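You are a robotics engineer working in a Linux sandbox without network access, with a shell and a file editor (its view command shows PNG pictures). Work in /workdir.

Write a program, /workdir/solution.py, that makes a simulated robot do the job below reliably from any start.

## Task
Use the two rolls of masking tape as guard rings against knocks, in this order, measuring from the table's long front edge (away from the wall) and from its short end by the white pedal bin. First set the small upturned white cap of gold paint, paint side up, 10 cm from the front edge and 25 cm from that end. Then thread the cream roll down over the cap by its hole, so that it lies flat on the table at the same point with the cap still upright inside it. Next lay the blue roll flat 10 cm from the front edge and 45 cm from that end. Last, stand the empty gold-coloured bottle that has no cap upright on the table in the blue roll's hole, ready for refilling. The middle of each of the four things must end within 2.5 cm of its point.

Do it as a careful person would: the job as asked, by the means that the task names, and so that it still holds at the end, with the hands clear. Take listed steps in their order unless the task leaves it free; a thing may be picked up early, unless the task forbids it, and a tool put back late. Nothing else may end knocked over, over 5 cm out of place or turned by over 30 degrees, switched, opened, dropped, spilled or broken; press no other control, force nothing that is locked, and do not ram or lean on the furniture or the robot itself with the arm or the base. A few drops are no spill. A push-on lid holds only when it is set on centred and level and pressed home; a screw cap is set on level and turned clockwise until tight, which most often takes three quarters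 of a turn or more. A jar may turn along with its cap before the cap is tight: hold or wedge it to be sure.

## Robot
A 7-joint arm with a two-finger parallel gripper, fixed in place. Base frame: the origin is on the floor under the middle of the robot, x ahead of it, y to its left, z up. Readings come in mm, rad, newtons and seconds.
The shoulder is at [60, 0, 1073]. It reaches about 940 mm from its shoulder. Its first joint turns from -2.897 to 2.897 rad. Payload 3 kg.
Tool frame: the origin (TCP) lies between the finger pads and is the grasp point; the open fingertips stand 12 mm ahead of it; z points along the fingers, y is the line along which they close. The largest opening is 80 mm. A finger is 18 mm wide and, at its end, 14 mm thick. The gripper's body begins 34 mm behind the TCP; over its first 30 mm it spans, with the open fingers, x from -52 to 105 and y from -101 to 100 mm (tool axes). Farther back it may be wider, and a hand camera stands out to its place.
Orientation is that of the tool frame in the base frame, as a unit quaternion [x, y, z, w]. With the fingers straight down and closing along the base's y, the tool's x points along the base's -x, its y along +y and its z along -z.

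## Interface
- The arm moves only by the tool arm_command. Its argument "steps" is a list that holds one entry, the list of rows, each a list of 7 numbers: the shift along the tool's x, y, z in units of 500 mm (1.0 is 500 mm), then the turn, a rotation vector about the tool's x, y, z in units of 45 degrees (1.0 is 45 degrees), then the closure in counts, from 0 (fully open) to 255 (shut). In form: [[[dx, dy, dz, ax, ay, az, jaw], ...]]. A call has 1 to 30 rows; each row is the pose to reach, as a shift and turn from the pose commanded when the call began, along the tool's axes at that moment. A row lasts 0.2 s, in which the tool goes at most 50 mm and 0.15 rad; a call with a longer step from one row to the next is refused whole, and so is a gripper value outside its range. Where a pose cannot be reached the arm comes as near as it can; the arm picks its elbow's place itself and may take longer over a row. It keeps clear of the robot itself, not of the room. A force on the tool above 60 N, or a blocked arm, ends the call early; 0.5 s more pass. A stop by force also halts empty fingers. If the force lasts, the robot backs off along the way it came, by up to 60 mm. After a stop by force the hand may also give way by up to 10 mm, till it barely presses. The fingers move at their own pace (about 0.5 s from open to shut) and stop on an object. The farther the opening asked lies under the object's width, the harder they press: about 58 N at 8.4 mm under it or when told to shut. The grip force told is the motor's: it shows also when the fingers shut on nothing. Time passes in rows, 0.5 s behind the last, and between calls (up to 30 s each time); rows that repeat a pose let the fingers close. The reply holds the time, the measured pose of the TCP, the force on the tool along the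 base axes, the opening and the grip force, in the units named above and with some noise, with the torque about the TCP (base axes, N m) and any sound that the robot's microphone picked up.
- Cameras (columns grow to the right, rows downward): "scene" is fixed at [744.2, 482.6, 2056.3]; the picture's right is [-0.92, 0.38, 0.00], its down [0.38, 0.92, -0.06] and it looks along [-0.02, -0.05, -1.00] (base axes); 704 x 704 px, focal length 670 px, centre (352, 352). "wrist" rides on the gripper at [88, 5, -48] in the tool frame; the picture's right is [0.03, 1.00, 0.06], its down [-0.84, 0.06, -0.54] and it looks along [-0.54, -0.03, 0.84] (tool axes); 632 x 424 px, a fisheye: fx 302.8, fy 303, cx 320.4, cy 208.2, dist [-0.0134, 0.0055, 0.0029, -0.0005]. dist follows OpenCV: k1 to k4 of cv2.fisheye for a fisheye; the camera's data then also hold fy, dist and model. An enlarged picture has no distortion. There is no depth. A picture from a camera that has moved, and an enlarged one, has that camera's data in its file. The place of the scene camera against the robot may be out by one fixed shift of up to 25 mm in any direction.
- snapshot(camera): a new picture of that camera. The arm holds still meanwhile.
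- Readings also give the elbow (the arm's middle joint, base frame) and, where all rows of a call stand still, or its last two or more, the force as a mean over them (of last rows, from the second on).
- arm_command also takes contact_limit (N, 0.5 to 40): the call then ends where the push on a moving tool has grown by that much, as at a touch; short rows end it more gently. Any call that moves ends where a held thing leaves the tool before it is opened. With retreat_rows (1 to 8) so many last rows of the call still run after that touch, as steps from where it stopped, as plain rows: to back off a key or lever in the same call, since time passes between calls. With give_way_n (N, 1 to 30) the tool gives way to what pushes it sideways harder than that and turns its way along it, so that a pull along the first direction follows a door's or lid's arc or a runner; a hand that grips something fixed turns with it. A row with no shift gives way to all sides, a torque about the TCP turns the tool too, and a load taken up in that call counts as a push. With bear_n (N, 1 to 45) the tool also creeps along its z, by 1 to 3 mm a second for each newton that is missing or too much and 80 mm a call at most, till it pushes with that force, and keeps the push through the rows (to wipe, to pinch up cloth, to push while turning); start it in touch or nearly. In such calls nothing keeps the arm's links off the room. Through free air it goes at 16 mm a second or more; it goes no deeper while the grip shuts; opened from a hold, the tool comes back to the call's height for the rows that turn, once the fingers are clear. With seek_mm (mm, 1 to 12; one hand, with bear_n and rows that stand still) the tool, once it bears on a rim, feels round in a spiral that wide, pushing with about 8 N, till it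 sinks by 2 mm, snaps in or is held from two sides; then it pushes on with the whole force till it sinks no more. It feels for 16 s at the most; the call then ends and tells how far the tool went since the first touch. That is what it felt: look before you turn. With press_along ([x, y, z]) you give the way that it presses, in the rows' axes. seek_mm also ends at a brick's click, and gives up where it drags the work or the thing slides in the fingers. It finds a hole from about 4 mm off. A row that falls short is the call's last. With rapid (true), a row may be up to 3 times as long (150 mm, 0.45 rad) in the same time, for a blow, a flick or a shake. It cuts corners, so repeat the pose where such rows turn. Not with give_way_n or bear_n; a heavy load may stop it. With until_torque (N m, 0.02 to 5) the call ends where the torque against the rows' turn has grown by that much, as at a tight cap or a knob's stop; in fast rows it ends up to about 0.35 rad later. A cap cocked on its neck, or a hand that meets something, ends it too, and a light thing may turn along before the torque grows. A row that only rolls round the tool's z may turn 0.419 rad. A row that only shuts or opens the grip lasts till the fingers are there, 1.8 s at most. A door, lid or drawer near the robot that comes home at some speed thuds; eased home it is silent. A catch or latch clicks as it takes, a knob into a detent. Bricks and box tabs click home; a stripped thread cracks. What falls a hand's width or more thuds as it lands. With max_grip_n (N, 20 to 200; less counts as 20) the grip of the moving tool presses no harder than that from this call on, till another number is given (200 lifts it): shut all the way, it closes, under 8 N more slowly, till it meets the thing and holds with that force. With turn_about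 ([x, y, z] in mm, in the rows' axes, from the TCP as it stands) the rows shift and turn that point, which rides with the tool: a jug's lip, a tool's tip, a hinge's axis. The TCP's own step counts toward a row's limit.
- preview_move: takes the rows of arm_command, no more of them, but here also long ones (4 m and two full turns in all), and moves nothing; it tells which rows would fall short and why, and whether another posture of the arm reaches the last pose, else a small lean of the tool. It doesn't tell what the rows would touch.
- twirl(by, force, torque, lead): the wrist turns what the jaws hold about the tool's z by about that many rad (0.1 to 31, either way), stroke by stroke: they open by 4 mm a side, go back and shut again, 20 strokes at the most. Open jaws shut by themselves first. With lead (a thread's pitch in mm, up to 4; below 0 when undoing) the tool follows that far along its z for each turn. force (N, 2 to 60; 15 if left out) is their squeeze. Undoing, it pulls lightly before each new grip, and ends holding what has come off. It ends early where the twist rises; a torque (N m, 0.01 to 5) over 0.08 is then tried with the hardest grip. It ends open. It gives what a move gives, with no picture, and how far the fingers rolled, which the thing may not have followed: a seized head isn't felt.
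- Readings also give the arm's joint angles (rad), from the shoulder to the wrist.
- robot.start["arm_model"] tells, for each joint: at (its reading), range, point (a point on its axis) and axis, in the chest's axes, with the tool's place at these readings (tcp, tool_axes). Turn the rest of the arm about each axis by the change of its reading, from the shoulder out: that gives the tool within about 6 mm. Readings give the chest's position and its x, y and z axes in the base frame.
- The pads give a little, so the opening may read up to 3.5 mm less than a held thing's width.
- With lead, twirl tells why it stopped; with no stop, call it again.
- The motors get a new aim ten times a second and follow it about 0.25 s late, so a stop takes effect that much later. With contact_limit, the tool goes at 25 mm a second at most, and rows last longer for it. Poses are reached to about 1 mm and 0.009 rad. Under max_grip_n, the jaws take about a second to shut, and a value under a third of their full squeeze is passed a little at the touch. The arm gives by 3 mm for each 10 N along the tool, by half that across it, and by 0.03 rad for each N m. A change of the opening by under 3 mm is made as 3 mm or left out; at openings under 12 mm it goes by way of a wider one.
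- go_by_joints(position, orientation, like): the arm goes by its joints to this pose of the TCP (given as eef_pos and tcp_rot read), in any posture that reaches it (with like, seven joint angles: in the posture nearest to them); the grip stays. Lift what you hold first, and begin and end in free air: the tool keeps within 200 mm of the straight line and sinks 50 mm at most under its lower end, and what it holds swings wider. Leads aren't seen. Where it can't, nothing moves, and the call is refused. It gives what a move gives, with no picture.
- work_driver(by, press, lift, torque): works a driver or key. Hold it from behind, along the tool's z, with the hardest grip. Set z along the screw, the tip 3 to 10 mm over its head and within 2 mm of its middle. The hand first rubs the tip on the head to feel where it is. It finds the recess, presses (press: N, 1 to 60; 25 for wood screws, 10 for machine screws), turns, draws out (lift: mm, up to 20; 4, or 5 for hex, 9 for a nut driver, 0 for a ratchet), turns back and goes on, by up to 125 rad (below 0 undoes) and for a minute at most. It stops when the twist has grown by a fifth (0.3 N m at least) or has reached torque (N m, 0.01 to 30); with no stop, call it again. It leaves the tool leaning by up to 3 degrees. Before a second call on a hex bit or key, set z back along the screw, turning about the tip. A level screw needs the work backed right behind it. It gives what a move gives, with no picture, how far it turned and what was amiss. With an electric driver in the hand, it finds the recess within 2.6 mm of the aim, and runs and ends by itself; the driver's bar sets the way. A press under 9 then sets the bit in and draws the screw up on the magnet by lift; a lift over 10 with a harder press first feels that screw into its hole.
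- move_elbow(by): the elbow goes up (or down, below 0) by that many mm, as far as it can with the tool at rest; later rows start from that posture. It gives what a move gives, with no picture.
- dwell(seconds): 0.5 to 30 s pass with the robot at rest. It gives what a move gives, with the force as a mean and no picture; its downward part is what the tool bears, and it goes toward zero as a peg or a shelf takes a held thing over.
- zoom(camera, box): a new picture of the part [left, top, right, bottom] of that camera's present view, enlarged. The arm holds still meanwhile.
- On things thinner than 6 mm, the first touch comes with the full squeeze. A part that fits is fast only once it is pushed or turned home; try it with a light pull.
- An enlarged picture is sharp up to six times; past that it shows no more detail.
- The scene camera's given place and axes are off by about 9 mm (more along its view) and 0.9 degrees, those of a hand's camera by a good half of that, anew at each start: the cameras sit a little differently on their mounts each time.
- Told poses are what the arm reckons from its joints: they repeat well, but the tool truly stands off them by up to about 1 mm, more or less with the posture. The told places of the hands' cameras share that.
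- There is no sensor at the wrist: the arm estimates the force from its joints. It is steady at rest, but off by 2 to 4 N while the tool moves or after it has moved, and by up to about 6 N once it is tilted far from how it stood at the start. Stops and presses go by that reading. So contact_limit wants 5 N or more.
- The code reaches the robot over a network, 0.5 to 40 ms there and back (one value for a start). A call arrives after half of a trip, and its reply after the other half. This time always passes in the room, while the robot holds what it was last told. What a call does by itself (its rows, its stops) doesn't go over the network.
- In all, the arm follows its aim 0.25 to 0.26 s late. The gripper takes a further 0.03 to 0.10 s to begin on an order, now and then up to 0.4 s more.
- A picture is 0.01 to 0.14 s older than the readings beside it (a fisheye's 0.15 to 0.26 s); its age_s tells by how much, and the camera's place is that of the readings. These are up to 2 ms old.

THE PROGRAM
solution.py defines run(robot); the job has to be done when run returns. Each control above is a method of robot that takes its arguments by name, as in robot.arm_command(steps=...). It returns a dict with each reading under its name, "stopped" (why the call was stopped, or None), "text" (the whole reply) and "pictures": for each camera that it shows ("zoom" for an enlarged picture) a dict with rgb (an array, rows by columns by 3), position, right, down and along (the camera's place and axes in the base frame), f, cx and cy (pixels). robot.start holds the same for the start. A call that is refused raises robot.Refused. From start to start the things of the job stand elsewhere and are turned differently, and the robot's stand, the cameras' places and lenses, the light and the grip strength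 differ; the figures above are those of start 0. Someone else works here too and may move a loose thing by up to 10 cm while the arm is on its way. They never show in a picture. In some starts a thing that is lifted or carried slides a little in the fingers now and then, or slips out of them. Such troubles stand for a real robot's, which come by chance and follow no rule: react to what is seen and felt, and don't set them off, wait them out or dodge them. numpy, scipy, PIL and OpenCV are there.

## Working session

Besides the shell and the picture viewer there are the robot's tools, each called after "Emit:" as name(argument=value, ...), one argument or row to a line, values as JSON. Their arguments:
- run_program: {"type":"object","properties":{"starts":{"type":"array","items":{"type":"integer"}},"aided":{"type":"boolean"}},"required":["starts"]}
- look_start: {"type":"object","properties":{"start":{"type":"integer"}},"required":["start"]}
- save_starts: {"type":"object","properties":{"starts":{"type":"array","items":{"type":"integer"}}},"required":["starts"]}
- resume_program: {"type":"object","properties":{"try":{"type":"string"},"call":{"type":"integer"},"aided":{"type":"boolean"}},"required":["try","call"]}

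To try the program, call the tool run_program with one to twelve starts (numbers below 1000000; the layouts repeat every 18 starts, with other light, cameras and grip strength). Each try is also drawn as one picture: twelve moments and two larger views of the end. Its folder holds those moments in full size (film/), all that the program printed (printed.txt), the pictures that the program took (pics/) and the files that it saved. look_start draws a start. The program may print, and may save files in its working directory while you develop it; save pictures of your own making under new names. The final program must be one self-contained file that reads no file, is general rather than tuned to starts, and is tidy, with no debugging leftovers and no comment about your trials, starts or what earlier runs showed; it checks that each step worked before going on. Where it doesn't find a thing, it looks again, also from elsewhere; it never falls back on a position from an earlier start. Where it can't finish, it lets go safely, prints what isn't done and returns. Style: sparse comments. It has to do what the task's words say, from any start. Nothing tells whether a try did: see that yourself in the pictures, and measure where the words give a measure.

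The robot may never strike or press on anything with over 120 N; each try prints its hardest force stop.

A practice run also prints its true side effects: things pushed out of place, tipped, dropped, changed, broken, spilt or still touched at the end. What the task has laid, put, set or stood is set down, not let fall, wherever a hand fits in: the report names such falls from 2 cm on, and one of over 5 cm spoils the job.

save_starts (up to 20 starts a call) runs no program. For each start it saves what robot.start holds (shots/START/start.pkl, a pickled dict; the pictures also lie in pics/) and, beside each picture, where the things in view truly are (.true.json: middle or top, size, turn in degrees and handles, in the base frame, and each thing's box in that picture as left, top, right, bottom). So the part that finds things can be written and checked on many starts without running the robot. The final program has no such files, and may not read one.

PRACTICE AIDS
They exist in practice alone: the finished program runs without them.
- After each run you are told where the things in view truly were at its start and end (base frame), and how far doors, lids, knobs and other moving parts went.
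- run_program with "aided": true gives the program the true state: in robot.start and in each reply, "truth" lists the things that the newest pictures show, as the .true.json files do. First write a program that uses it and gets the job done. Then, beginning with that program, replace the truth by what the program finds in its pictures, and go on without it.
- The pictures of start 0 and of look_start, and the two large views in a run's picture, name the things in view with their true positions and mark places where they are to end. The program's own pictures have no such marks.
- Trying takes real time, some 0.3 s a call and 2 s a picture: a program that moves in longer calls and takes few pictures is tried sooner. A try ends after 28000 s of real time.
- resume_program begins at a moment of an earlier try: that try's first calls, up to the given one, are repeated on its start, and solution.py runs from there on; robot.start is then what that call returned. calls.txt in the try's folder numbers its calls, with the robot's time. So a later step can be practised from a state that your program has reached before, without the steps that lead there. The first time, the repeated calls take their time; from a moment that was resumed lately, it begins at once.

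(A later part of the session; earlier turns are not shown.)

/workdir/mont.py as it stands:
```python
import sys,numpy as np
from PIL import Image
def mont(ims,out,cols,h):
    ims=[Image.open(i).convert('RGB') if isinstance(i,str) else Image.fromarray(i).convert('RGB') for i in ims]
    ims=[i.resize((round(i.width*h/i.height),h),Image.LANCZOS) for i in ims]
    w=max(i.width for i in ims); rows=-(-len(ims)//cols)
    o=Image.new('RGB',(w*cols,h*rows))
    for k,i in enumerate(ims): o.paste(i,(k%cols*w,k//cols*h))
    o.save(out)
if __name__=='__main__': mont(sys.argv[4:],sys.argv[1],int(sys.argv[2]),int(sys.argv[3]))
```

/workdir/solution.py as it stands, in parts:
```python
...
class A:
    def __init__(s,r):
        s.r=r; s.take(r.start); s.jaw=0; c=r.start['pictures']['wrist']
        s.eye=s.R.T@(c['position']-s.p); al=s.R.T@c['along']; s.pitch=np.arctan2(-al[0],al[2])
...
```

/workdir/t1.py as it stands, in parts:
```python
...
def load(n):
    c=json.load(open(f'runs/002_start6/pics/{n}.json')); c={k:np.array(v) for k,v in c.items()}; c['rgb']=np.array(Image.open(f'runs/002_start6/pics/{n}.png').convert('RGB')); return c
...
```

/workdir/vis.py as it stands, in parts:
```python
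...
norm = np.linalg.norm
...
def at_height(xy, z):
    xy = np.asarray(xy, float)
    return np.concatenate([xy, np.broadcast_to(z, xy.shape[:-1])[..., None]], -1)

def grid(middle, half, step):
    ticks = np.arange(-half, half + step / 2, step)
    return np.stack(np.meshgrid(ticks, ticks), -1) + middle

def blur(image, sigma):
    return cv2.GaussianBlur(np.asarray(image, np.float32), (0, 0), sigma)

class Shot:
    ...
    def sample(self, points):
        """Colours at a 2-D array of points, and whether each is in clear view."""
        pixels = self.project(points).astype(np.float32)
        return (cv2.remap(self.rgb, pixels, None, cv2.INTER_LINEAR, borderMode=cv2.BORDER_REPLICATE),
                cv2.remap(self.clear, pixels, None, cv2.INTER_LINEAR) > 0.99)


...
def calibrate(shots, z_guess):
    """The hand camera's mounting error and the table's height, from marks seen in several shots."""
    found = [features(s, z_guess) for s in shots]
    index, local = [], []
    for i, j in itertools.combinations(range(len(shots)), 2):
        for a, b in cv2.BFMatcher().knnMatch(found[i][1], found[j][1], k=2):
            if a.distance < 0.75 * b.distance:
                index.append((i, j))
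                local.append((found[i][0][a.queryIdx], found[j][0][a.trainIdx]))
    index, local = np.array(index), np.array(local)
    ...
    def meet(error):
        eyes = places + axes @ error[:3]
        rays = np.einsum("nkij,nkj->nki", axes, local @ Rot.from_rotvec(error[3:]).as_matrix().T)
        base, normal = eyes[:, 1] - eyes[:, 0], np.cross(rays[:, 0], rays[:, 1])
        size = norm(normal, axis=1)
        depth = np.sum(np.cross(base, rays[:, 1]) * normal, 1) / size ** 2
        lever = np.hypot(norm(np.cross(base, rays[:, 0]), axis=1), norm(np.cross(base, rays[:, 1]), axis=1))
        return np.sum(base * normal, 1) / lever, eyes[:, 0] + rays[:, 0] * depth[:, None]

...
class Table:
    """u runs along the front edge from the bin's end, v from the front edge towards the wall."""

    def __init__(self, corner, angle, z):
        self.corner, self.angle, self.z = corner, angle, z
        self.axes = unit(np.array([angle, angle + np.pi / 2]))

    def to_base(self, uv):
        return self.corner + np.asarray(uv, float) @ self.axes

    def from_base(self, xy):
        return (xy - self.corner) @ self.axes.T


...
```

View /workdir/v/a.png

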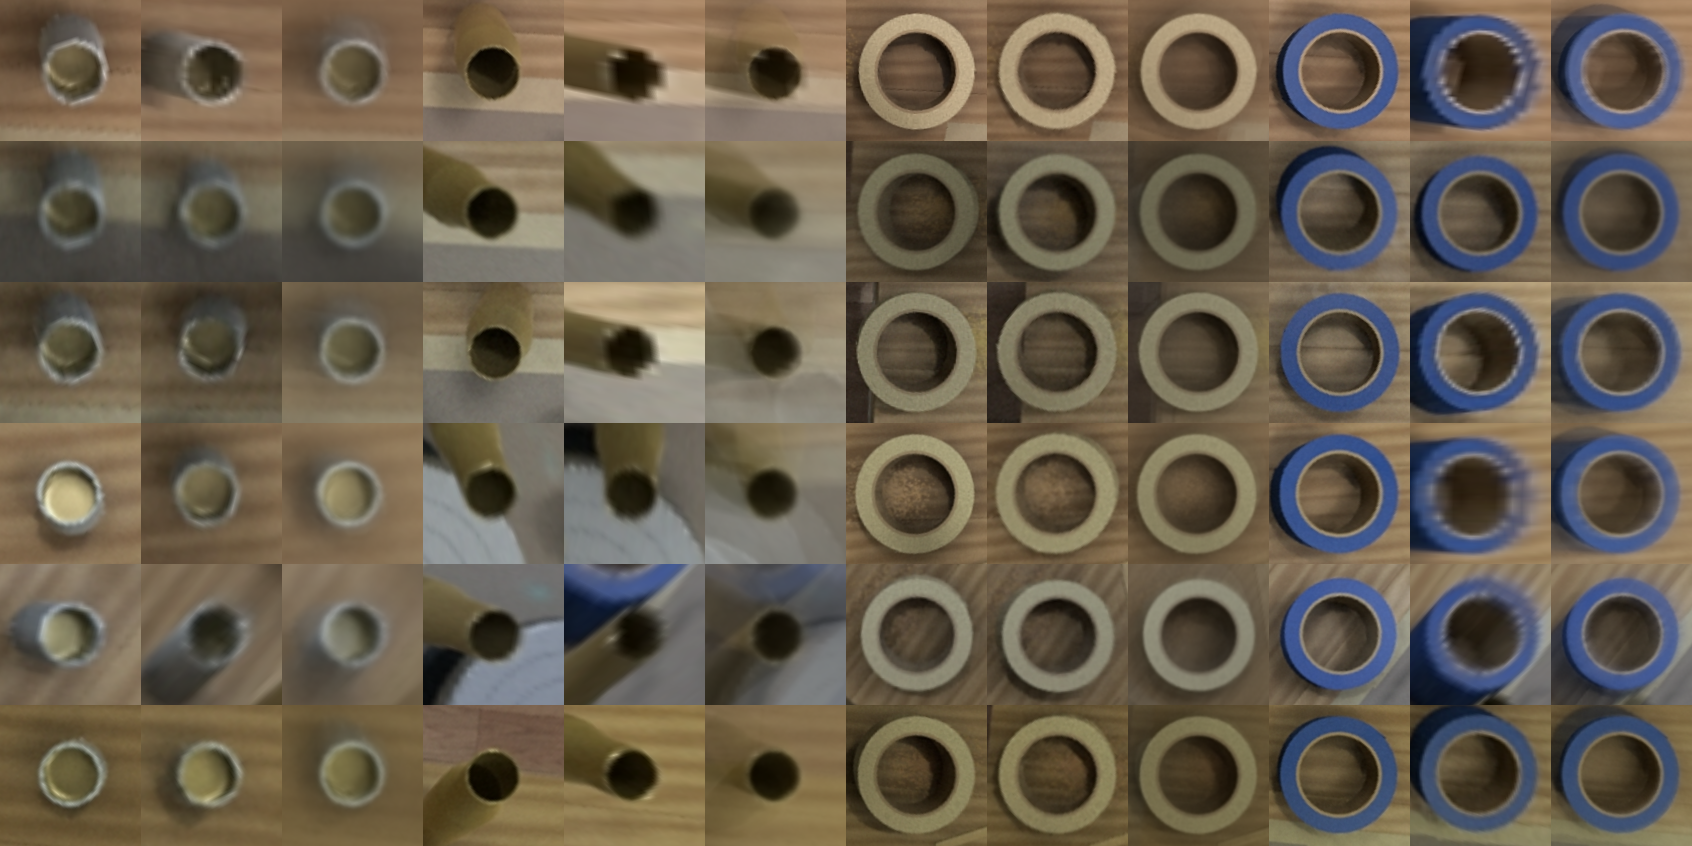

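```bash
cd /workdir; cat >> vis.py <<'EOF'

from dataclasses import dataclass
BRIGHT, WHITE, PALE, BLUE = (.4, .5, .1), (-.5, 0, 1.3), (-.6, 1.1, .5), (-.7, 0, .7)

@dataclass(frozen=True)
class Kind:
    label: str
    radius: float
    hole: float
    height: float
    edges: tuple  # circles on the top: (radius, mix of log colours that rises outwards, weight)

def neg(mix): return tuple(-a for a in mix)
KINDS = {
    "cap": Kind("cap", 16.5, 0, 19, ((13, WHITE, .6), (16.3, WHITE, -.4))),
    "cream": Kind("cream roll", 57, 38, 25.5, ((38, PALE, .5), (57.3, PALE, -.5))),
    "blue": Kind("blue roll", 57, 38, 25.5, ((38, BRIGHT, .2), (42.3, BLUE, .5), (57.3, WHITE, -.3))),
    "bottle": Kind("bottle", 18.5, 0, 96, ((12, BRIGHT, 1),)),
}
SOFT=dict(cap=.05,cream=.04,blue=.04,bottle=.15)

def rim_map(name, shots, middle, reach, z, scale=1.0, step=1.0):
    """How well the thing's top circles fit at each point around middle, from -1 to 1."""
    kind = KINDS[name]
    border = int(kind.radius * scale / step) + 5
    xy = grid(middle, (round(reach / step) + border) * step, step)
    spoke = grid(0, border * step, step)
    length = np.maximum(norm(spoke, axis=-1, keepdims=True), 1e-6)
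    points = at_height(xy, z + kind.height * scale)
    slopes, cover = [0] * len(kind.edges), 0
    for shot in shots:
        rgb, seen = shot.sample(points)
        away = shot.eye - points
        sharp = np.clip(shot.focal[0] * away[..., 2] / np.sum(away ** 2, -1), 0, 1) ** 2
        weight = (cv2.erode(seen.astype(np.uint8), np.ones((5, 5))) * sharp).astype(np.float32)
        logs = np.log(blur(rgb, 0.9 / step) + 8)
        for k, (_, mix, _) in enumerate(kind.edges):
            slope = np.stack(np.gradient(logs @ np.float32(mix), step)[::-1], -1)
            slopes[k] += slope * (weight / np.hypot(norm(slope, axis=-1), SOFT[name]))[..., None]
        cover += weight
    score = 0
    floor = 0.6 * cv2.dilate(cover, np.ones(spoke.shape[:2])) + 0.01
    for (radius, _, share), slope in zip(kind.edges, slopes):
        ring = np.exp(-0.5 * ((length - radius * scale) / (0.7 * step)) ** 2)
        ring /= ring.sum()
        outward = ring * spoke / length
        fit = sum(cv2.filter2D(slope[..., k], -1, outward[..., k]) for k in range(2))
        score += share * fit / np.maximum(cv2.filter2D(cover, -1, ring[..., 0]), floor)
    inner = np.s_[border:-border, border:-border]
    return xy[inner], score[inner]
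EOF
cat > t5.py <<'EOF'
from vis import *
import pickle,time
from mont import mont
np.set_printoptions(precision=2,suppress=True,linewidth=150)
out=pickle.load(open('surv.pkl','rb'))
def tr(truth):
    r=[t for t in truth if t['name']=='masking tape']
    return dict(cap=[t for t in truth if 'upturned' in t['name']][0],bottle=[t for t in truth if 'empty' in t['name']][0],cream=r[0],blue=r[1])
for k in KINDS:
  for f,(S,T,truth) in out.items():
        t=tr(truth)[k]; c=np.array(t['centre'][:2]); sc=t['size'][0]/2/KINDS[k].radius; t0=time.time()
        def ev(ss,step=1.5):
            xy,s=rim_map(k,ss,T.to_base([430,150]),480,T.z,sc,step); d=norm(xy-c,axis=-1); i=np.argmax(np.where(d<8,s,-1))
            return s.flat[i],d.flat[i],s[d>20].max()
        a=ev(S); dt=time.time()-t0
        one=[ev([s]) for s in S]; good=[i for i,s in enumerate(S) if norm(s.eye[:2]-c)<250 and s.sample(at_height(grid(c,KINDS[k].radius,5),t['foot_top_z'][1]))[1].mean()>.9]
        print(k,f[9:16],'all %.2f (%.1f) false %.2f'%a,'| one',' '.join('%.2f(%.1f)'%one[i][:2] for i in good),'false %.2f'%max(o[2] for o in one),'%.1fs'%dt)
EOF
python3 t5.py
```

```text
cap start18 all 0.64 (1.2) false 0.26 | one 0.73(1.2) 0.75(2.7) false 0.35 0.8s
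cap start19 all 0.60 (2.3) false 0.23 | one 0.68(1.4) false 0.31 0.8s
cap start20 all 0.60 (2.0) false 0.21 | one 0.71(2.0) false 0.31 0.9s
cap start23 all 0.59 (0.4) false 0.21 | one 0.68(1.9) 0.66(1.9) 0.71(1.9) 0.63(0.4) false 0.32 0.7s
cap start26 all 0.68 (1.2) false 0.20 | one 0.78(1.2) false 0.37 0.7s
cap start28 all 0.71 (0.2) false 0.26 | one 0.65(1.6) 0.71(0.2) 0.77(0.2) false 0.35 0.7s
cream start18 all 0.90 (0.3) false 0.82 | one 0.93(0.3) 0.94(1.3) 0.93(2.1) 0.92(0.3) false 0.88 0.8s
cream start19 all 0.90 (1.1) false 0.86 | one 0.92(1.2) 0.93(1.1) 0.94(1.1) 0.91(0.9) 0.91(2.2) 0.91(1.1) false 0.91 0.8s
cream start20 all 0.88 (0.8) false 0.73 | one 0.92(1.6) 0.93(0.8) 0.89(0.7) 0.90(0.8) 0.91(0.8) false 0.81 0.8s
cream start23 all 0.92 (1.5) false 0.83 | one 0.92(1.5) 0.93(2.9) 0.93(1.5) 0.91(2.9) 0.94(1.5) false 0.87 0.8s
cream start26 all 0.92 (0.6) false 0.83 | one 0.93(0.6) 0.95(2.0) 0.95(0.6) 0.94(0.6) false 0.85 0.8s
cream start28 all 0.90 (1.3) false 0.85 | one 0.92(0.8) 0.93(1.3) 0.94(0.9) 0.94(0.9) 0.92(1.4) false 0.86 0.9s
blue start18 all 0.89 (1.0) false 0.56 | one 0.94(1.0) false 0.58 0.9s
blue start19 all 0.91 (1.5) false 0.53 | one 0.93(0.9) 0.89(1.5) 0.91(1.5) 0.89(1.5) 0.94(1.5) false 0.56 1.0s
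blue start20 all 0.87 (0.7) false 0.52 | one 0.93(0.9) false 0.54 1.0s
blue start23 all 0.89 (0.2) false 0.55 | one 0.94(0.2) false 0.58 0.9s
blue start26 all 0.90 (1.4) false 0.55 | one 0.94(1.4) false 0.58 0.9s
blue start28 all 0.92 (0.6) false 0.54 | one 0.95(0.6) false 0.58 0.9s
bottle start18 all 0.77 (1.2) false 0.44 | one 0.83(1.2) false 0.51 0.6s
bottle start19 all 0.78 (1.8) false 0.35 | one 0.86(1.8) false 0.49 0.6s
bottle start20 all 0.76 (0.4) false 0.39 | one 0.80(0.4) false 0.57 0.6s
bottle start23 all 0.73 (1.4) false 0.43 | one 0.84(1.7) 0.70(1.4) false 0.56 0.5s
bottle start26 all 0.65 (0.2) false 0.40 | one  false 0.52 0.5s
bottle start28 all 0.84 (0.4) false 0.37 | one 0.86(0.4) 0.84(0.4) false 0.52 0.6s
```

```bash
cd /workdir; cat > core.py <<'EOF'
"""Put guard rings of masking tape round the cap of gold paint and the empty bottle.

Lengths are in mm, in the base frame. A pose is [x, y, z, yaw, lean x, lean y]: the fingers point
down, are turned by yaw and then lean towards the level vector lean, by its length in radians.
"""
import itertools
from dataclasses import dataclass, replace

import cv2
import numpy as np
from numpy.linalg import norm
from scipy.optimize import least_squares
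from scipy.spatial.transform import Rotation

# Thing, and its point as (from the short end, from the front edge).
STEPS = (("cap", (250, 100)), ("cream roll", (250, 100)), ("blue roll", (450, 100)), ("bottle", (450, 100)))
NEAR_ENOUGH = 18
ROUGH_TABLE_HEIGHT = 760
TRAVEL_HEIGHT = 150

SHOULDER = np.array([60.0, 0.0, 1073.0])
WRIST_REACH, WRIST_BACK, WRIST_SIDE = 706, 207, 88
YAW_MIDDLE, YAW_SPAN = np.radians(45), np.radians(140)
PAD_MIDDLE, FINGER_THICKNESS = 3, 14.5

# Mixes of log red, green and blue.
BRIGHT, WHITE, PALE, BLUE = (0.4, 0.5, 0.1), (-0.5, 0, 1.3), (-0.6, 1.1, 0.5), (-0.7, 0, 0.7)


@dataclass(frozen=True)
class Kind:
    radius: float
    hole: float
    height: float
    rims: tuple  # circles on its top: (radius, colour mix, weight; above 0 if the mix rises outwards)
    contrast: float
    least_fit: float
    grip_depth: float
    grip_force: float


KINDS = {
    "cap": Kind(16.5, 0, 19, ((13, WHITE, 0.6), (16.3, WHITE, -0.4)), 0.05, 0.48, 3, 20),
    "cream roll": Kind(57, 38, 25.5, ((38, PALE, 0.5), (57.3, PALE, -0.5)), 0.04, 0.68, 0, 40),
    "blue roll": Kind(57, 38, 25.5, ((38, BRIGHT, 0.2), (42.3, BLUE, 0.5), (57.3, WHITE, -0.3)), 0.04, 0.65, 0, 40),
    "bottle": Kind(18.5, 0, 96, ((12.2, BRIGHT, 1),), 0.15, 0.58, 28, 20),
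}


class GiveUp(Exception):
    pass


class Setback(Exception):
    pass


# ---------------------------------------------------------------- geometry

def unit(angle):
    return np.stack([np.cos(angle), np.sin(angle)], -1)


def bearing(point):
    return np.arctan2(point[1] - SHOULDER[1], point[0] - SHOULDER[0])


def at_height(xy, z):
    xy = np.asarray(xy, float)
    return np.concatenate([xy, np.broadcast_to(z, xy.shape[:-1])[..., None]], -1)


def grid(middle, half, step):
    ticks = np.arange(-half, half + step / 2, step)
    return np.stack(np.meshgrid(ticks, ticks), -1) + middle


def circle(radius, count=36):
    return radius * unit(np.arange(count) * 2 * np.pi / count)


def swing(lean):
    return Rotation.from_rotvec([lean[1], -lean[0], 0]).as_matrix()


def lean_of(direction):
    level = max(norm(direction[:2]), 1e-9)
    return direction[:2] / level * np.arctan2(level, -direction[2])


def axes_of(pose):
    return swing(pose[4:]) @ Rotation.from_euler("z", pose[3]).as_matrix() @ np.diag([-1.0, 1.0, -1.0])


def pose_of(position, axes):
    """The yaw is unwrapped to lie within the travel of the last joint."""
    lean = lean_of(axes[:, 2])
    ahead = swing(lean).T @ -axes[:, 0]
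    middle = bearing(position) + YAW_MIDDLE
    yaw = middle + (np.arctan2(ahead[1], ahead[0]) - middle + np.pi) % (2 * np.pi) - np.pi
    return np.r_[position, yaw, lean]


def shifted(pose, xy=(0, 0), up=0):
    return pose + np.r_[xy, up, 0, 0, 0]


def reachable(pose):
    along = axes_of(pose)[:, 2]
    flange = pose[:3] - WRIST_BACK * along - SHOULDER
    stretch = np.hypot(flange @ along, norm(np.cross(flange, along)) - WRIST_SIDE)
    return 230 < stretch < WRIST_REACH and abs(pose[3] - bearing(pose) - YAW_MIDDLE) < YAW_SPAN


class Table:
    """u runs along the front edge from the bin's end, v from the front edge towards the wall."""

    def __init__(self, corner, angle, z):
        self.corner, self.angle, self.z = corner, angle, z
        self.axes = unit(np.array([angle, angle + np.pi / 2]))

    def to_base(self, uv):
        return self.corner + np.asarray(uv, float) @ self.axes

    def from_base(self, xy):
        return (xy - self.corner) @ self.axes.T


@dataclass
class Thing:
    name: str
    foot: np.ndarray
    scale: float = 1.0
    fit: float = 0.0

    def __post_init__(self):
        self.kind = KINDS[self.name]
        self.xy = self.foot[:2]
        self.radius, self.hole, self.height = self.scale * np.array(
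            [self.kind.radius, self.kind.hole, self.kind.height])
        self.top = self.foot + (0, 0, self.height)
        self.width = self.radius - self.hole if self.hole else 2 * self.radius
        self.seen = self.fit >= self.kind.least_fit

    def side_gaps(self, points):
        out = norm(points[..., :2] - self.xy, axis=-1)
        return np.maximum(np.maximum(out - self.radius, self.hole - out), 0)

    def gap(self, points):
        return np.hypot(self.side_gaps(points), np.maximum(points[..., 2] - self.top[2], 0)).min()

    def underside(self):
        return self.foot + at_height(np.vstack([circle(self.radius, 48), circle(self.hole)]), 0)


# ---------------------------------------------------------------- pictures

def blur(image, sigma):
    return cv2.GaussianBlur(np.asarray(image, np.float32), (0, 0), sigma)


def shrink(mask, size):
    return cv2.erode(mask.astype(np.uint8), np.ones((size, size)))


def disc(size):
    return cv2.getStructuringElement(cv2.MORPH_ELLIPSE, (size, size))


class Shot:
    """A picture with its camera. Given the arm, the parts that show the hand are left out."""

    def __init__(self, picture, arm=None):
        self.rgb = np.asarray(picture["rgb"], np.float32)
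        self.told_eye = np.array(picture["position"], float)
        self.told_axes = Rotation.from_matrix(
            np.column_stack([picture[k] for k in ("right", "down", "along")])).as_matrix()
        self.focal = np.array([picture["f"], picture.get("fy", picture["f"])], float)
        self.middle = np.array([picture["cx"], picture["cy"]], float) - 0.5
        self.dist = picture["dist"] if picture.get("model") == "fisheye" else None
        self.remount(arm.mount_error if arm else np.zeros(6))
        self.clear = np.ones(self.rgb.shape[:2], np.float32)
        if arm:
            self.clear[self.hidden_by(arm)] = 0

    def remount(self, error):
        self.eye = self.told_eye + self.told_axes @ error[:3]
        self.axes = self.told_axes @ Rotation.from_rotvec(error[3:]).as_matrix()

    def bend(self, angle):
        return 1 + np.polyval([*self.dist[::-1], 0], np.minimum(angle, 1.3) ** 2)

    def project(self, points):
        local = (points - self.eye) @ self.axes
        side, depth = local[..., :2], local[..., 2:]
        if self.dist is None:
            return side / np.maximum(depth, 1) * self.focal + self.middle
        radius = np.maximum(np.hypot(side[..., :1], side[..., 1:]), 1e-9)
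        angle = np.arctan2(radius, depth)
        return side * (angle * self.bend(angle) / radius) * self.focal + self.middle

    def local_rays(self, pixels):
        side = (pixels - self.middle) / self.focal
        radius = np.maximum(norm(side, axis=-1, keepdims=True), 1e-9)
        angle = np.arctan(radius) if self.dist is None else radius / self.bend(radius / self.bend(radius))
        return np.concatenate([side / radius * np.sin(angle), np.cos(angle)], -1)

    def hidden_by(self, arm):
        local = self.local_rays(np.indices(self.clear.shape)[::-1].transpose(1, 2, 0))
        hidden = shrink((local[..., 2] > np.cos(0.8)) | (blur(self.rgb.max(-1), 1) > 10), 11) == 0
        rays, eye = local @ self.axes.T @ arm.axes, (self.eye - arm.pose[:3]) @ arm.axes
        for x in (-12, 0, 12):
            hit = eye + rays * ((x - eye[0]) / np.minimum(rays[..., :1], -1e-6))
            out, z = np.abs(hit[..., 1]) - arm.opening / 2, hit[..., 2]
            hidden |= (z < -24) | ((z < 17) & (out > -5) & (out < 21 + np.clip(-z, 0, 12)))
        return hidden

    def sample(self, points):
        """The colours at a 2-D array of points, and which of them are in view."""
        pixels = self.project(points).astype(np.float32)
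        return (cv2.remap(self.rgb, pixels, None, cv2.INTER_LINEAR, borderMode=cv2.BORDER_REPLICATE),
                cv2.remap(self.clear, pixels, None, cv2.INTER_LINEAR) > 0.99)

    def weight(self, points):
        """Up to 1 where a level surface at these points is seen closely and squarely."""
        away = self.eye - points
        return np.clip(self.focal[0] * away[..., 2] / np.sum(away ** 2, -1), 0, 1).astype(np.float32) ** 2


# ---------------------------------------------------------------- the camera's mount and the table

def landmarks(shot, z, step=1.4):
    plane = at_height(grid(shot.eye[:2], 500, step), z)
    rgb, seen = shot.sample(plane)
    grey = np.log(rgb.mean(-1) + 10)
    grey = np.clip(128 + 130 * (grey - blur(grey, 25)), 0, 255).astype(np.uint8)
    marks, codes = cv2.SIFT_create(1500, contrastThreshold=0.02).detectAndCompute(grey, shrink(seen, 9))
    xy = plane[0, 0, :2] + step * np.array([m.pt for m in marks]).reshape(-1, 2)
    return shot.local_rays(shot.project(at_height(xy, z))), codes


def calibrate(shots, rough_z):
    """The hand camera's mounting error and the table's height, from marks seen in several shots."""
    marks = [landmarks(shot, rough_z) for shot in shots]
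    pairs, local = [], []
    for i, j in itertools.combinations([k for k, (rays, _) in enumerate(marks) if len(rays) > 1], 2):
        for best, second in cv2.BFMatcher().knnMatch(marks[i][1], marks[j][1], k=2):
            if best.distance < 0.75 * second.distance and norm(shots[i].eye - shots[j].eye) > 50:
                pairs.append((i, j))
                local.append((marks[i][0][best.queryIdx], marks[j][0][best.trainIdx]))
    if len(pairs) < 60:
        raise Setback("the views have too little in common")
    pairs, local = np.array(pairs), np.array(local)
    told_eyes = np.array([shot.told_eye for shot in shots])[pairs]
    told_axes = np.array([shot.told_axes for shot in shots])[pairs]

    def triangulate(error):
        eyes = told_eyes + told_axes @ error[:3]
        rays = np.einsum("nkij,nkj->nki", told_axes, local @ Rotation.from_rotvec(error[3:]).as_matrix().T)
        base, normal = eyes[:, 1] - eyes[:, 0], np.cross(rays[:, 0], rays[:, 1])
        levers = np.cross(base[:, None], rays)
        depth = np.sum(levers[:, 1] * normal, 1) / np.sum(normal ** 2, 1)
        return np.sum(base * normal, 1) / norm(levers, axis=(1, 2)), eyes[:, 0, 2] + rays[:, 0, 2] * depth

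    spread = np.array([5, 5, 5, 0.01, 0.01, 0.01])
    error = np.zeros(6)
    for gate in (0.05, 0.015, 0.006):
        miss, heights = triangulate(error)
        good = (np.abs(miss) < gate) & (heights > -200) & (heights < rough_z + 150)
        error = least_squares(lambda e: np.r_[triangulate(e)[0][good] * 4 / gate, e / spread], error,
                              loss="soft_l1", x_scale=spread).x
    miss, heights = triangulate(error)
    heights = heights[np.abs(miss) < 0.003]
    level = max((heights[np.abs(heights - z) < 3.5] for z in rough_z + np.arange(-60, 61)), key=len)
    if len(level) < 20:
        raise Setback("no table top is in view")
    return error, np.median(level)


def agreements(shots, points):
    """For each shot, how well its texture at these points matches the others', and its weight."""
    details, weights = [], []
    for shot in shots:
        rgb, seen = shot.sample(points)
        grey = np.log(rgb.mean(-1) + 10)
        detail = blur(grey, 0.8) - blur(grey, 2.5)
        details.append(detail / np.sqrt(blur(detail ** 2, 3) + 1e-5))
        weights.append(shrink(seen, 5) * np.sqrt(shot.weight(points)))
    total = sum(detail * weight for detail, weight in zip(details, weights))
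    matches = []
    for detail, weight in zip(details, weights):
        rest = total - detail * weight
        matches.append(blur(detail * rest, 2.5) / np.sqrt(blur(detail ** 2, 2.5) * blur(rest ** 2, 2.5) + 1e-3))
    return np.array(matches), np.array(weights)


def agreement(shots, points):
    """Near 1 where the points lie on a real, textured surface."""
    matches, weights = agreements(shots, points)
    return np.sum(matches * weights, 0) / (weights.sum(0) + 1e-3) * (np.sum(weights > 0.15, 0) >= 3)


def rough_table(shots, z):
    """The table's near corner: where two straight borders of the surface at height z meet."""
    xy = grid(np.mean([shot.eye[:2] for shot in shots], 0), 700, 2.5)
    level = cv2.morphologyEx(np.uint8(agreement(shots, at_height(xy, z)) > 0.7), cv2.MORPH_OPEN, disc(11))
    _, labels, stats, _ = cv2.connectedComponentsWithStats(level)
    areas = np.r_[0, stats[1:, cv2.CC_STAT_AREA]]
    if areas.max() < 5000:
        raise Setback("too little of the table top is in view")
    top = xy[labels == np.argmax(areas)][::3]
    angles = np.radians(np.arange(360))
    along = top @ unit(angles).T
    border = np.percentile(along, 1, axis=0)
    length = np.sum((along > border) & (along < border + 12), axis=0)
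    corners = border[:, None] * unit(angles) + np.roll(border, -90)[:, None] * unit(angles + np.pi / 2)
    filled = np.array([np.sum(norm(top - corner, axis=1) < 100) for corner in corners])
    best = np.argmax(length * np.roll(length, -90) * filled * (norm(corners - SHOULDER[:2], axis=1) < 900))
    return Table(corners[best], angles[best], z)


def edge_fits(shots, table, axis, along, turns, shifts):
    """The strength of lines near the front edge (axis 0) or the end (axis 1), by turn and shift."""
    across = np.arange(-70, 71.0)
    sign = 1 - 2 * axis
    points = at_height(table.to_base(np.stack(np.meshgrid(along, across, indexing="ij"), -1)[..., ::sign]), table.z)
    total = count = 0
    for shot in shots:
        rgb, seen = shot.sample(points)
        tones = np.log(rgb + 8) @ np.float32([BRIGHT, (1.5, -1.5, 0), (0, 1, -1)]).T
        slope = np.gradient(cv2.GaussianBlur(tones, (0, 0), sigmaX=1, sigmaY=2), axis=1)
        weight = shrink(seen, 9) * shot.weight(points)
        total, count = total + weight * np.tanh(norm(slope, axis=-1) / 0.1), count + weight
    lines = shifts + sign * turns[:, None] * along[:, None, None]
    return np.mean([np.interp(line, across, row) for line, row in zip(lines, total / (count + 0.01))], 0)


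def exact_table(shots, table):
    turns, shifts = np.radians(np.arange(-3.5, 3.51, 0.05)), np.arange(-30, 30, 0.5)
    front = edge_fits(shots, table, 0, np.arange(20, 800, 4.0), turns, shifts)
    end = edge_fits(shots, table, 1, np.arange(20, 500, 4.0), turns, shifts)
    best = np.argmax(front.max(1) + 0.6 * end.max(1))
    note("edges", front[best].max() / np.median(front), end[best].max() / np.median(end), np.degrees(turns[best]), shifts[end[best].argmax()], shifts[front[best].argmax()])
    if min(fits[best].max() / np.median(fits) for fits in (front, end)) < 1.4:
        raise Setback("the table's edges are not clear")
    corner = table.to_base([shifts[end[best].argmax()], shifts[front[best].argmax()]])
    return Table(corner, table.angle + turns[best], table.z)


class Clutter:
    """A height map of whatever else is on the table."""

    STEP, ORIGIN, SIZE = 3.0, np.array([-60, -60]), (350, 190)

    def __init__(self, shots, table, things):
        self.table = table
        uv = self.ORIGIN + self.STEP * np.indices(self.SIZE).T
        xy = table.to_base(uv)
        matches, weights = agreements(shots, at_height(xy, table.z))
        bare = [shrink((match > 0.8) & (weight > 0.15), 3) for match, weight in zip(matches, weights)]
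        levels = np.arange(0, 121, 4, dtype=np.float32)
        fits = []
        for level in levels:
            # Nothing stands where cameras see through to the bare table.
            behind = [s.eye[:2] + (xy - s.eye[:2]) / (1 - level / (s.eye[2] - table.z)) for s in shots]
            through = sum(self.lookup(mask, spots) for mask, spots in zip(bare, behind))
            fits.append(agreement(shots, at_height(xy, table.z + level)) * ((through < 2) | (level < 16)))
        known = np.max(fits, 0) > 0.7
        heights = cv2.morphologyEx(levels[np.argmax(fits, 0)] * known, cv2.MORPH_OPEN, disc(3))
        other = (uv.min(-1) > 0) & np.all([norm(xy - t.xy, axis=-1) > t.radius + 14 for t in things], 0)
        self.solid = heights * other
        self.doubtful = cv2.dilate(np.where(known, heights, np.float32(20)) * other, disc(7))

    def lookup(self, image, xy):
        cells = np.round((self.table.from_base(xy) - self.ORIGIN) / self.STEP).astype(int)
        cells = np.clip(cells, 0, np.array(self.SIZE) - 1)
        return image[cells[..., 1], cells[..., 0]]

    def depth(self, image, points):
        return max(0.0, np.max(self.lookup(image, points[..., :2]) + self.table.z - points[..., 2]))

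    def cost(self, points):
        return 4 * self.depth(self.solid, points) + 0.5 * self.depth(self.doubtful, points - (0, 0, 4))


# ---------------------------------------------------------------- finding the things

def rim_fits(thing, shots, reach, step):
    """How well the circles on the thing's top fit the shots, for places up to reach from it."""
    border = int(thing.radius / step) + 5
    points = at_height(grid(thing.xy, (round(reach / step) + border) * step, step), thing.top[2])
    slopes, cover = [0] * len(thing.kind.rims), 0
    for shot in shots:
        rgb, seen = shot.sample(points)
        weight = shrink(seen, 5) * shot.weight(points)
        logs = np.log(blur(rgb, 0.9 / step) + 8)
        for k, (_, mix, _) in enumerate(thing.kind.rims):
            slope = np.stack(np.gradient(logs @ np.float32(mix), step)[::-1], -1)
            slopes[k] += slope * (weight / np.hypot(norm(slope, axis=-1), thing.kind.contrast))[..., None]
        cover += weight
    spokes = grid(0, border * step, step)
    lengths = np.maximum(norm(spokes, axis=-1), 1e-6)
    least_cover = 0.55 * cv2.dilate(cover, np.ones(lengths.shape)) + 0.002
    fits = 0
    for (radius, _, share), slope in zip(thing.kind.rims, slopes):
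        ring = np.exp(-((lengths - radius * thing.scale) / step) ** 2)
        ring /= ring.sum()
        outward = sum(cv2.filter2D(slope[..., k], -1, ring * spokes[..., k] / lengths) for k in range(2))
        fits += share * outward / np.maximum(cv2.filter2D(cover, -1, ring), least_cover)
    inner = np.s_[border:-border, border:-border]
    return points[inner][..., :2], fits[inner]


def mean_colour(shots, points):
    total = count = 0
    for shot in shots:
        rgb, seen = shot.sample(points[None])
        weight = (seen * shot.weight(points))[0]
        total, count = total + weight @ np.log(rgb[0] + 8), count + weight.sum()
    return total / (count + 1e-6)


def colours_match(thing, shots):
    def colour(radius, below=0):
        return mean_colour(shots, thing.top + at_height(circle(radius * thing.scale), -below))

    if thing.hole:
        red, _, blue = colour(50)
        return (blue - red > 0.2) == (thing.name == "blue roll")
    if thing.name == "cap":
        _, green, blue = colour(7) - colour(14.7)
        return green - blue > 0.06
    body, mouth = colour(9, below=50), colour(7)
    return body[1] - body[2] > 0.25 and body[0] - body[2] > 0.25 and np.mean(colour(17) - mouth) > 0.35


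def refine(thing, shots, reach=4):
    xy, fits = rim_fits(thing, shots, reach, 0.7)
    best = np.unravel_index(np.argmax(fits), fits.shape)
    found = replace(thing, foot=np.r_[xy[best], thing.foot[2]], fit=float(fits[best]))
    return found if colours_match(found, shots) else replace(thing, fit=0.0)


def locate(thing, shots, reach):
    """The thing at its best fitting place within reach; its "seen" tells if that is convincing."""
    xy, fits = rim_fits(thing, shots, reach, 2.0 if thing.hole else 1.4)
    peaks = fits == cv2.dilate(fits, np.ones((9, 9)))
    spots = xy[peaks][np.argsort(-fits[peaks])[:3]]
    return best_of(refine(replace(thing, foot=np.r_[spot, thing.foot[2]]), shots) for spot in spots)


def best_of(things):
    return max(things, key=lambda thing: thing.fit)


def locate_any_size(thing, shots, reach):
    for scale in (1.0, 0.95, 1.05, 0.9, 1.1):
        found = locate(replace(thing, scale=scale), shots, reach)
        for step in (0.03, 0.008):
            found = best_of([refine(replace(found, scale=found.scale + k * step), shots, 6) for k in range(-2, 3)])
        if found.seen:
            return found
    return replace(thing, fit=0.0)


# ---------------------------------------------------------------- planning

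def slab(x0, x1, y0, y1, z):
    xs, ys = (np.linspace(a, b, int(abs(b - a) / 9) + 2) for a, b in ((x0, x1), (y0, y1)))
    return at_height(np.stack(np.meshgrid(xs, ys), -1), z).reshape(-1, 3)


HAND_BODY = np.vstack([
    slab(-19, 19, -102, 102, -35), slab(-25, 25, -103, 103, -60), slab(-31, 31, -103, 103, -90),
    slab(-53, -28, -17, 17, -45), slab(72, 112, -22, 22, -40), slab(30, 112, -22, 22, -68),
    slab(-45, 45, -45, 45, -110)])


def hand_points(pose, opening):
    """Points on the lower faces of the hand."""
    inner = opening / 2
    finger = np.vstack([slab(-9, 9, inner, inner + FINGER_THICKNESS, z) for z in (12, 3, -6)]
                       + [slab(-10, 10, inner + 12, inner + 21, -15), slab(-11, 11, inner + 12, inner + 27, -23)])
    return pose[:3] + np.vstack([finger, finger * (1, -1, 1), HAND_BODY]) @ axes_of(pose).T


def open_to_take(thing):
    return thing.width + 20


def open_to_leave(thing):
    return thing.width + 8


def crowding(points, others):
    gaps = np.array([other.gap(points) for other in others])
    return np.inf if np.any(gaps < 5) else np.sum(80 * np.exp(-gaps / 8))


def grasps(thing):
    """Poses that take a solid thing across its middle, or a roll by its wall, as low as the hand fits."""
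    out = unit(bearing(thing.xy))
    for turn, lean in itertools.product(np.radians(range(-90, 181, 10)), np.radians(range(0, 43, 3))):
        yaw = bearing(thing.xy) + turn
        towards = out if thing.hole else unit(yaw) * np.sign(np.cos(turn))
        pose = np.r_[0, 0, 0, yaw, lean * towards]
        axes = axes_of(pose)
        for side in (-1, 1) if thing.hole else (0,):
            spot = thing.xy + side * (thing.radius + thing.hole) / 2 * axes[:2, 1] / norm(axes[:2, 1])
            pose[:3] = np.r_[spot, 0] - PAD_MIDDLE * axes[:, 2]
            points = hand_points(pose, open_to_take(thing))
            height = np.max(np.where(thing.side_gaps(points) < 2, thing.height + 5, 3.5) - points[:, 2])
            grasp = shifted(pose, up=thing.foot[2] + height)
            if height <= thing.height - thing.kind.grip_depth and reachable(grasp):
                yield grasp


class Hold:
    """How a thing sits in the hand once the pads have squared it up."""

    def __init__(self, thing, pose):
        axes = axes_of(pose)
        closing = np.r_[axes[:2, 1] / norm(axes[:2, 1]), 0]
        self.thing = thing
        self.upright = Rotation.align_vectors([closing], [axes[:, 1]])[0].as_matrix() @ axes
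        pad = pose[:3] + PAD_MIDDLE * axes[:, 2]
        self.foot = (thing.foot - pad) @ self.upright + (0, 0, PAD_MIDDLE)

    def pose_at(self, foot, turn):
        axes = Rotation.from_euler("z", turn).as_matrix() @ self.upright
        return pose_of(foot - axes @ self.foot, axes)

    def thing_at(self, pose):
        return replace(self.thing, foot=pose[:3] + axes_of(pose) @ self.foot)

    def points(self, pose):
        return np.vstack([hand_points(pose, open_to_leave(self.thing)), self.thing_at(pose).underside()])


def posture_cost(pose):
    return 1.5 * abs(pose[3] - bearing(pose) - YAW_MIDDLE) + 40 * norm(pose[4:]) + 40 * abs(axes_of(pose)[2, 1])


def best_release(hold, start, foot, others, clutter):
    best = np.inf, None
    for turn in np.radians(range(0, 360, 15)):
        pose = hold.pose_at(foot, turn)
        if any(norm(other.xy - foot[:2]) < hold.thing.hole for other in others):
            # The hole has to take the inner finger as well as the thing that is ringed.
            towards = pose[:2] - foot[:2]
            pose = shifted(pose, towards / norm(towards) * (FINGER_THICKNESS + 3) / 2)
        if reachable(pose):
            points = hold.points(pose)
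            cost = crowding(points, others) + clutter.cost(points) + posture_cost(pose) + 2 * abs(pose[3] - start[3])
            if cost < best[0]:
                best = cost, pose
    return best


def best_grasp(thing, foot, others, clutter):
    """The grasp with most room, both where the thing is and where it goes; None if there is none."""
    ranked = []
    for pose in grasps(thing):
        points = hand_points(pose, open_to_take(thing))
        ranked.append((crowding(points, others) + clutter.cost(points) + posture_cost(pose), pose))
    least, best = np.inf, None
    for cost, pose in sorted(ranked, key=lambda entry: entry[0])[:40]:
        if cost < least:
            cost += best_release(Hold(thing, pose), pose, foot, others, clutter)[0]
            if cost < least:
                least, best = cost, pose
    note("grasp cost", thing.name, least)
    return best


def carry_route(hold, start, end, others, clutter):
    """Poses from above start to above end, over the table and no higher than obstacles ask for."""
    routes = []
    shares = np.linspace(0, 1, 16)[:, None]
    for aside in (0, -50, 50, -100, 100, -150, 150):
        via = shifted((start + end) / 2, aside * clutter.table.axes[1])
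        if aside and not (reachable(via) and clutter.table.from_base(hold.thing_at(via).xy).min() > 50):
            continue
        poses = np.vstack([start + shares * (via - start), via + shares * (end - via)])
        points = np.vstack([hold.points(pose) for pose in poses])
        lift = max(10, clutter.depth(clutter.solid, points),
                   *(np.max((other.top[2] - points[:, 2]) * (other.side_gaps(points) < 15)) for other in others)) + 15
        routes.append((lift + 0.1 * abs(aside), [shifted(pose, up=lift) for pose in (start, via, end)]))
    return min(routes, key=lambda route: route[0])[1]


# ---------------------------------------------------------------- the arm

class Arm:
    def __init__(self, robot):
        self.robot = robot
        self.jaw = 0
        self.mount_error = np.zeros(6)
        self.read(robot.start)
        camera = robot.start["pictures"]["wrist"]
        self.eye = (np.array(camera["position"]) - self.pose[:3]) @ self.axes
        along = np.array(camera["along"]) @ self.axes
        self.gaze = np.arctan2(-along[0], along[2]) - 0.15

    def read(self, reply):
        self.axes = Rotation.from_quat(reply["tcp_rot"]).as_matrix()
        self.pose = pose_of(np.array(reply["eef_pos"], float), self.axes)
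        self.opening = reply["opening"]
        return reply["stopped"]

    def send(self, rows, **limits):
        steps = [[[float(value) for value in (*row, self.jaw)] for row in rows]]
        return self.read(self.robot.arm_command(steps=steps, **limits))

    def move(self, *route, speed=200, **limits):
        """Go through the poses. Gives the reason if the arm was stopped, else None."""
        poses = [self.pose]
        for pose in route:
            change = pose - poses[-1]
            count = int(max(norm(change[:3]) / (0.2 * speed), (abs(change[3]) + norm(change[4:])) / 0.12)) + 1
            poses += list(np.linspace(poses[-1], pose, count + 1)[1:])
        poses = poses[1:] + poses[-1:]
        for first in range(0, len(poses), 30):
            rows = [np.r_[(pose[:3] - self.pose[:3]) @ self.axes / 500,
                          Rotation.from_matrix(self.axes.T @ axes_of(pose)).as_rotvec() / (np.pi / 4)]
                    for pose in poses[first:first + 30]]
            stopped = self.send(rows, **limits)
            if stopped:
                return stopped
            if norm(self.pose[:3] - poses[first:first + 30][-1][:3]) > 6:
                return "the arm fell short"
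        return None

    def set_opening(self, width, **limits):
        self.jaw = np.clip(255 * (1 - width / 80), 0, 255)
        self.send(np.zeros((3, 6)), **limits)

    def rise(self, z):
        if self.pose[2] < z - 5:
            self.move(shifted(self.pose, up=z - self.pose[2]), speed=120)

    def shoot(self):
        return Shot(self.robot.snapshot(camera="wrist")["pictures"]["wrist"], self)

    def look(self, eye, target, turn=0.0):
        """A picture of target from eye, or from as near to there as the arm gets."""
        out = np.r_[unit(bearing(eye)), 0]
        for nearer in sorted(range(-200, 600, 20), key=abs):
            place = eye - nearer * out
            yaw = bearing(eye) + turn
            pose = np.r_[place, yaw, lean_of(target - place) - self.gaze * unit(yaw)]
            pose[:3] -= axes_of(pose) @ self.eye
            if reachable(shifted(pose, 30 * out[:2])) and norm(pose[:2] - SHOULDER[:2]) > 300:
                stopped = self.move(pose)
                if stopped: note("look stopped", stopped)
                break
        return self.shoot()


# ---------------------------------------------------------------- the job

class Job:
    def __init__(self, robot):
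        self.robot = robot
        self.arm = Arm(robot)
        self.table = self.clutter = self.hold = None
        self.things = {}
        self.fresh = set()

    def first_bearing(self):
        """Where to look first: towards the blue roll, if the scene camera shows it."""
        shot = Shot(self.robot.start["pictures"]["scene"])
        guess = Thing("blue roll", np.r_[SHOULDER[:2], ROUGH_TABLE_HEIGHT])
        roll = best_of(locate(replace(guess, scale=scale), [shot], 1000) for scale in (0.94, 1.02))
        note("hint", roll)
        return bearing(roll.xy if roll.fit > 0.3 else self.arm.pose)

    def find_table(self):
        arm, shots = self.arm, []
        first = self.first_bearing()
        for sweep in (range(-20, 66, 17), range(73, 110, 12), range(-5, -80, -17)):
            for k, degrees in enumerate(sweep):
                out = unit(np.clip(first + np.radians(degrees), -2, 2))
                radius = (540, 360)[k % 2]
                shots.append(arm.look(np.r_[SHOULDER[:2] + radius * out, ROUGH_TABLE_HEIGHT + 440],
                                      np.r_[SHOULDER[:2] + (270 + radius / 2) * out, ROUGH_TABLE_HEIGHT],
                                      (0, 0.8, 0, -0.6)[k % 4]))
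            try:
                table = rough_table(shots, self.calibrate(shots, ROUGH_TABLE_HEIGHT))
                close = self.scan(table)
                table.z = self.calibrate(shots + close, table.z)
                self.table = exact_table(shots + close, table)
                return shots + close
            except Setback as setback:
                print(f"Looking further for the table: {setback}.")
        raise GiveUp("the table's corner was not found")

    def calibrate(self, shots, rough_z):
        self.arm.mount_error, z = calibrate(shots, rough_z)
        for shot in shots:
            shot.remount(self.arm.mount_error)
        note("mount", self.arm.mount_error[:3], np.degrees(self.arm.mount_error[3:]), z)
        return z

    def scan(self, table):
        """Pictures along the front of the table, with the hand turned differently for each."""
        views = (((0, 150), (70, 140), 0), ((200, 210), (220, 150), -1.3), ((330, -20), (390, 170), 0.6),
                 ((450, 270), (500, 210), -0.8), ((580, 30), (660, 170), 1.5), ((660, 220), (770, 190), 0.2))
        return [self.arm.look(np.r_[table.to_base(eye), table.z + 320], np.r_[table.to_base(target), table.z], turn)
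                for eye, target, turn in views]

    def survey(self):
        shots = self.find_table()
        note("table", self.table.corner, np.degrees(self.table.angle), self.table.z, self.goal("cap"), self.goal("bottle"))
        for name in KINDS:
            self.things[name] = self.search(Thing(name, self.goal("bottle")), shots)
            note("found", self.things[name])
        self.clutter = Clutter(shots, self.table, self.things.values())

    def search(self, thing, shots=None):
        """Find a thing anywhere along the front of the table."""
        thing = replace(thing, foot=self.goal("bottle"))
        for _ in range(2):
            found = locate_any_size(thing, shots or self.scan(self.table), 520)
            if found.seen:
                return found
            shots = None
        raise GiveUp(f"the {thing.name} was not found upright on the table")

    def view(self, point, side=0):
        """A picture from above, or from one side; notes which things it shows in their known places."""
        self.arm.rise(self.table.z + TRAVEL_HEIGHT)
        eye = point[:2] + 70 * unit(bearing(point) + np.pi - 1.5 * side)
        shot = self.arm.look(np.r_[eye, self.table.z + 290], np.r_[point[:2], self.table.z + 20], 0.5)
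        for name, thing in self.things.items():
            if shot.weight(thing.top) > 0.3:
                found = refine(thing, [shot])
                note("  view", found, shot.weight(thing.top))
                if found.seen:
                    self.things[name] = found
                    self.fresh.add(name)
        return shot

    def refresh(self):
        """Make sure of where each thing is now."""
        while stale := [thing for name, thing in self.things.items() if name not in self.fresh]:
            thing = min(stale, key=lambda t: norm(t.xy - self.arm.pose[:2]))
            shots = [self.view(thing.xy)]
            if thing.name not in self.fresh:
                shots += [self.view(thing.xy, side) for side in (-1, 1)]
                found = locate(thing, shots, 200)
                note("refound", found)
                self.things[thing.name] = found if found.seen else self.search(thing)
                self.fresh.add(thing.name)

    def goal(self, name):
        return np.r_[self.table.to_base(dict(STEPS)[name]), self.table.z]

    def others(self, *names):
        return [thing for name, thing in self.things.items() if name not in names]

    def remaining(self):
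        """The steps from the first one that doesn't hold."""
        def holds(name):
            return name in self.things and norm(self.things[name].foot - self.goal(name)) < NEAR_ENOUGH

        return [name for name, _ in STEPS if not holds(name)]

    def destination(self, name):
        return self.things["cap"].foot if name == "cream roll" else self.goal(name)

    def parking_place(self, thing):
        """The nearest bare spot that is well away from the other things and from both points."""
        avoid = self.others(thing.name) + [replace(self.things[name], foot=self.goal(name))
                                           for name in ("cream roll", "blue roll")]

        def cost(foot):
            points = replace(thing, foot=foot, scale=thing.scale * 1.2).underside()
            tight = sum(max(0, 110 - other.gap(points)) ** 2 for other in avoid) / 10
            far = max(0, norm(foot[:2] - SHOULDER[:2]) - 760)
            return tight + 10 * self.clutter.cost(points) + 3 * far + 0.3 * norm(foot[:2] - thing.xy)

        spots = itertools.product(range(80, 800, 20), range(70, 220, 20))
        return min((np.r_[self.table.to_base(uv), self.table.z] for uv in spots), key=cost)

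    def next_move(self, name, foot, waiting=()):
        """The move of this thing to foot, or else the move that clears the way for it."""
        thing = self.things[name]
        grasp = best_grasp(thing, foot, self.others(name), self.clutter)
        if grasp is not None:
            return name, grasp, foot
        movable = [other for other, _ in STEPS[::-1] if other != name and other not in waiting]
        for count in range(1, len(movable) + 1):
            for blockers in itertools.combinations(movable, count):
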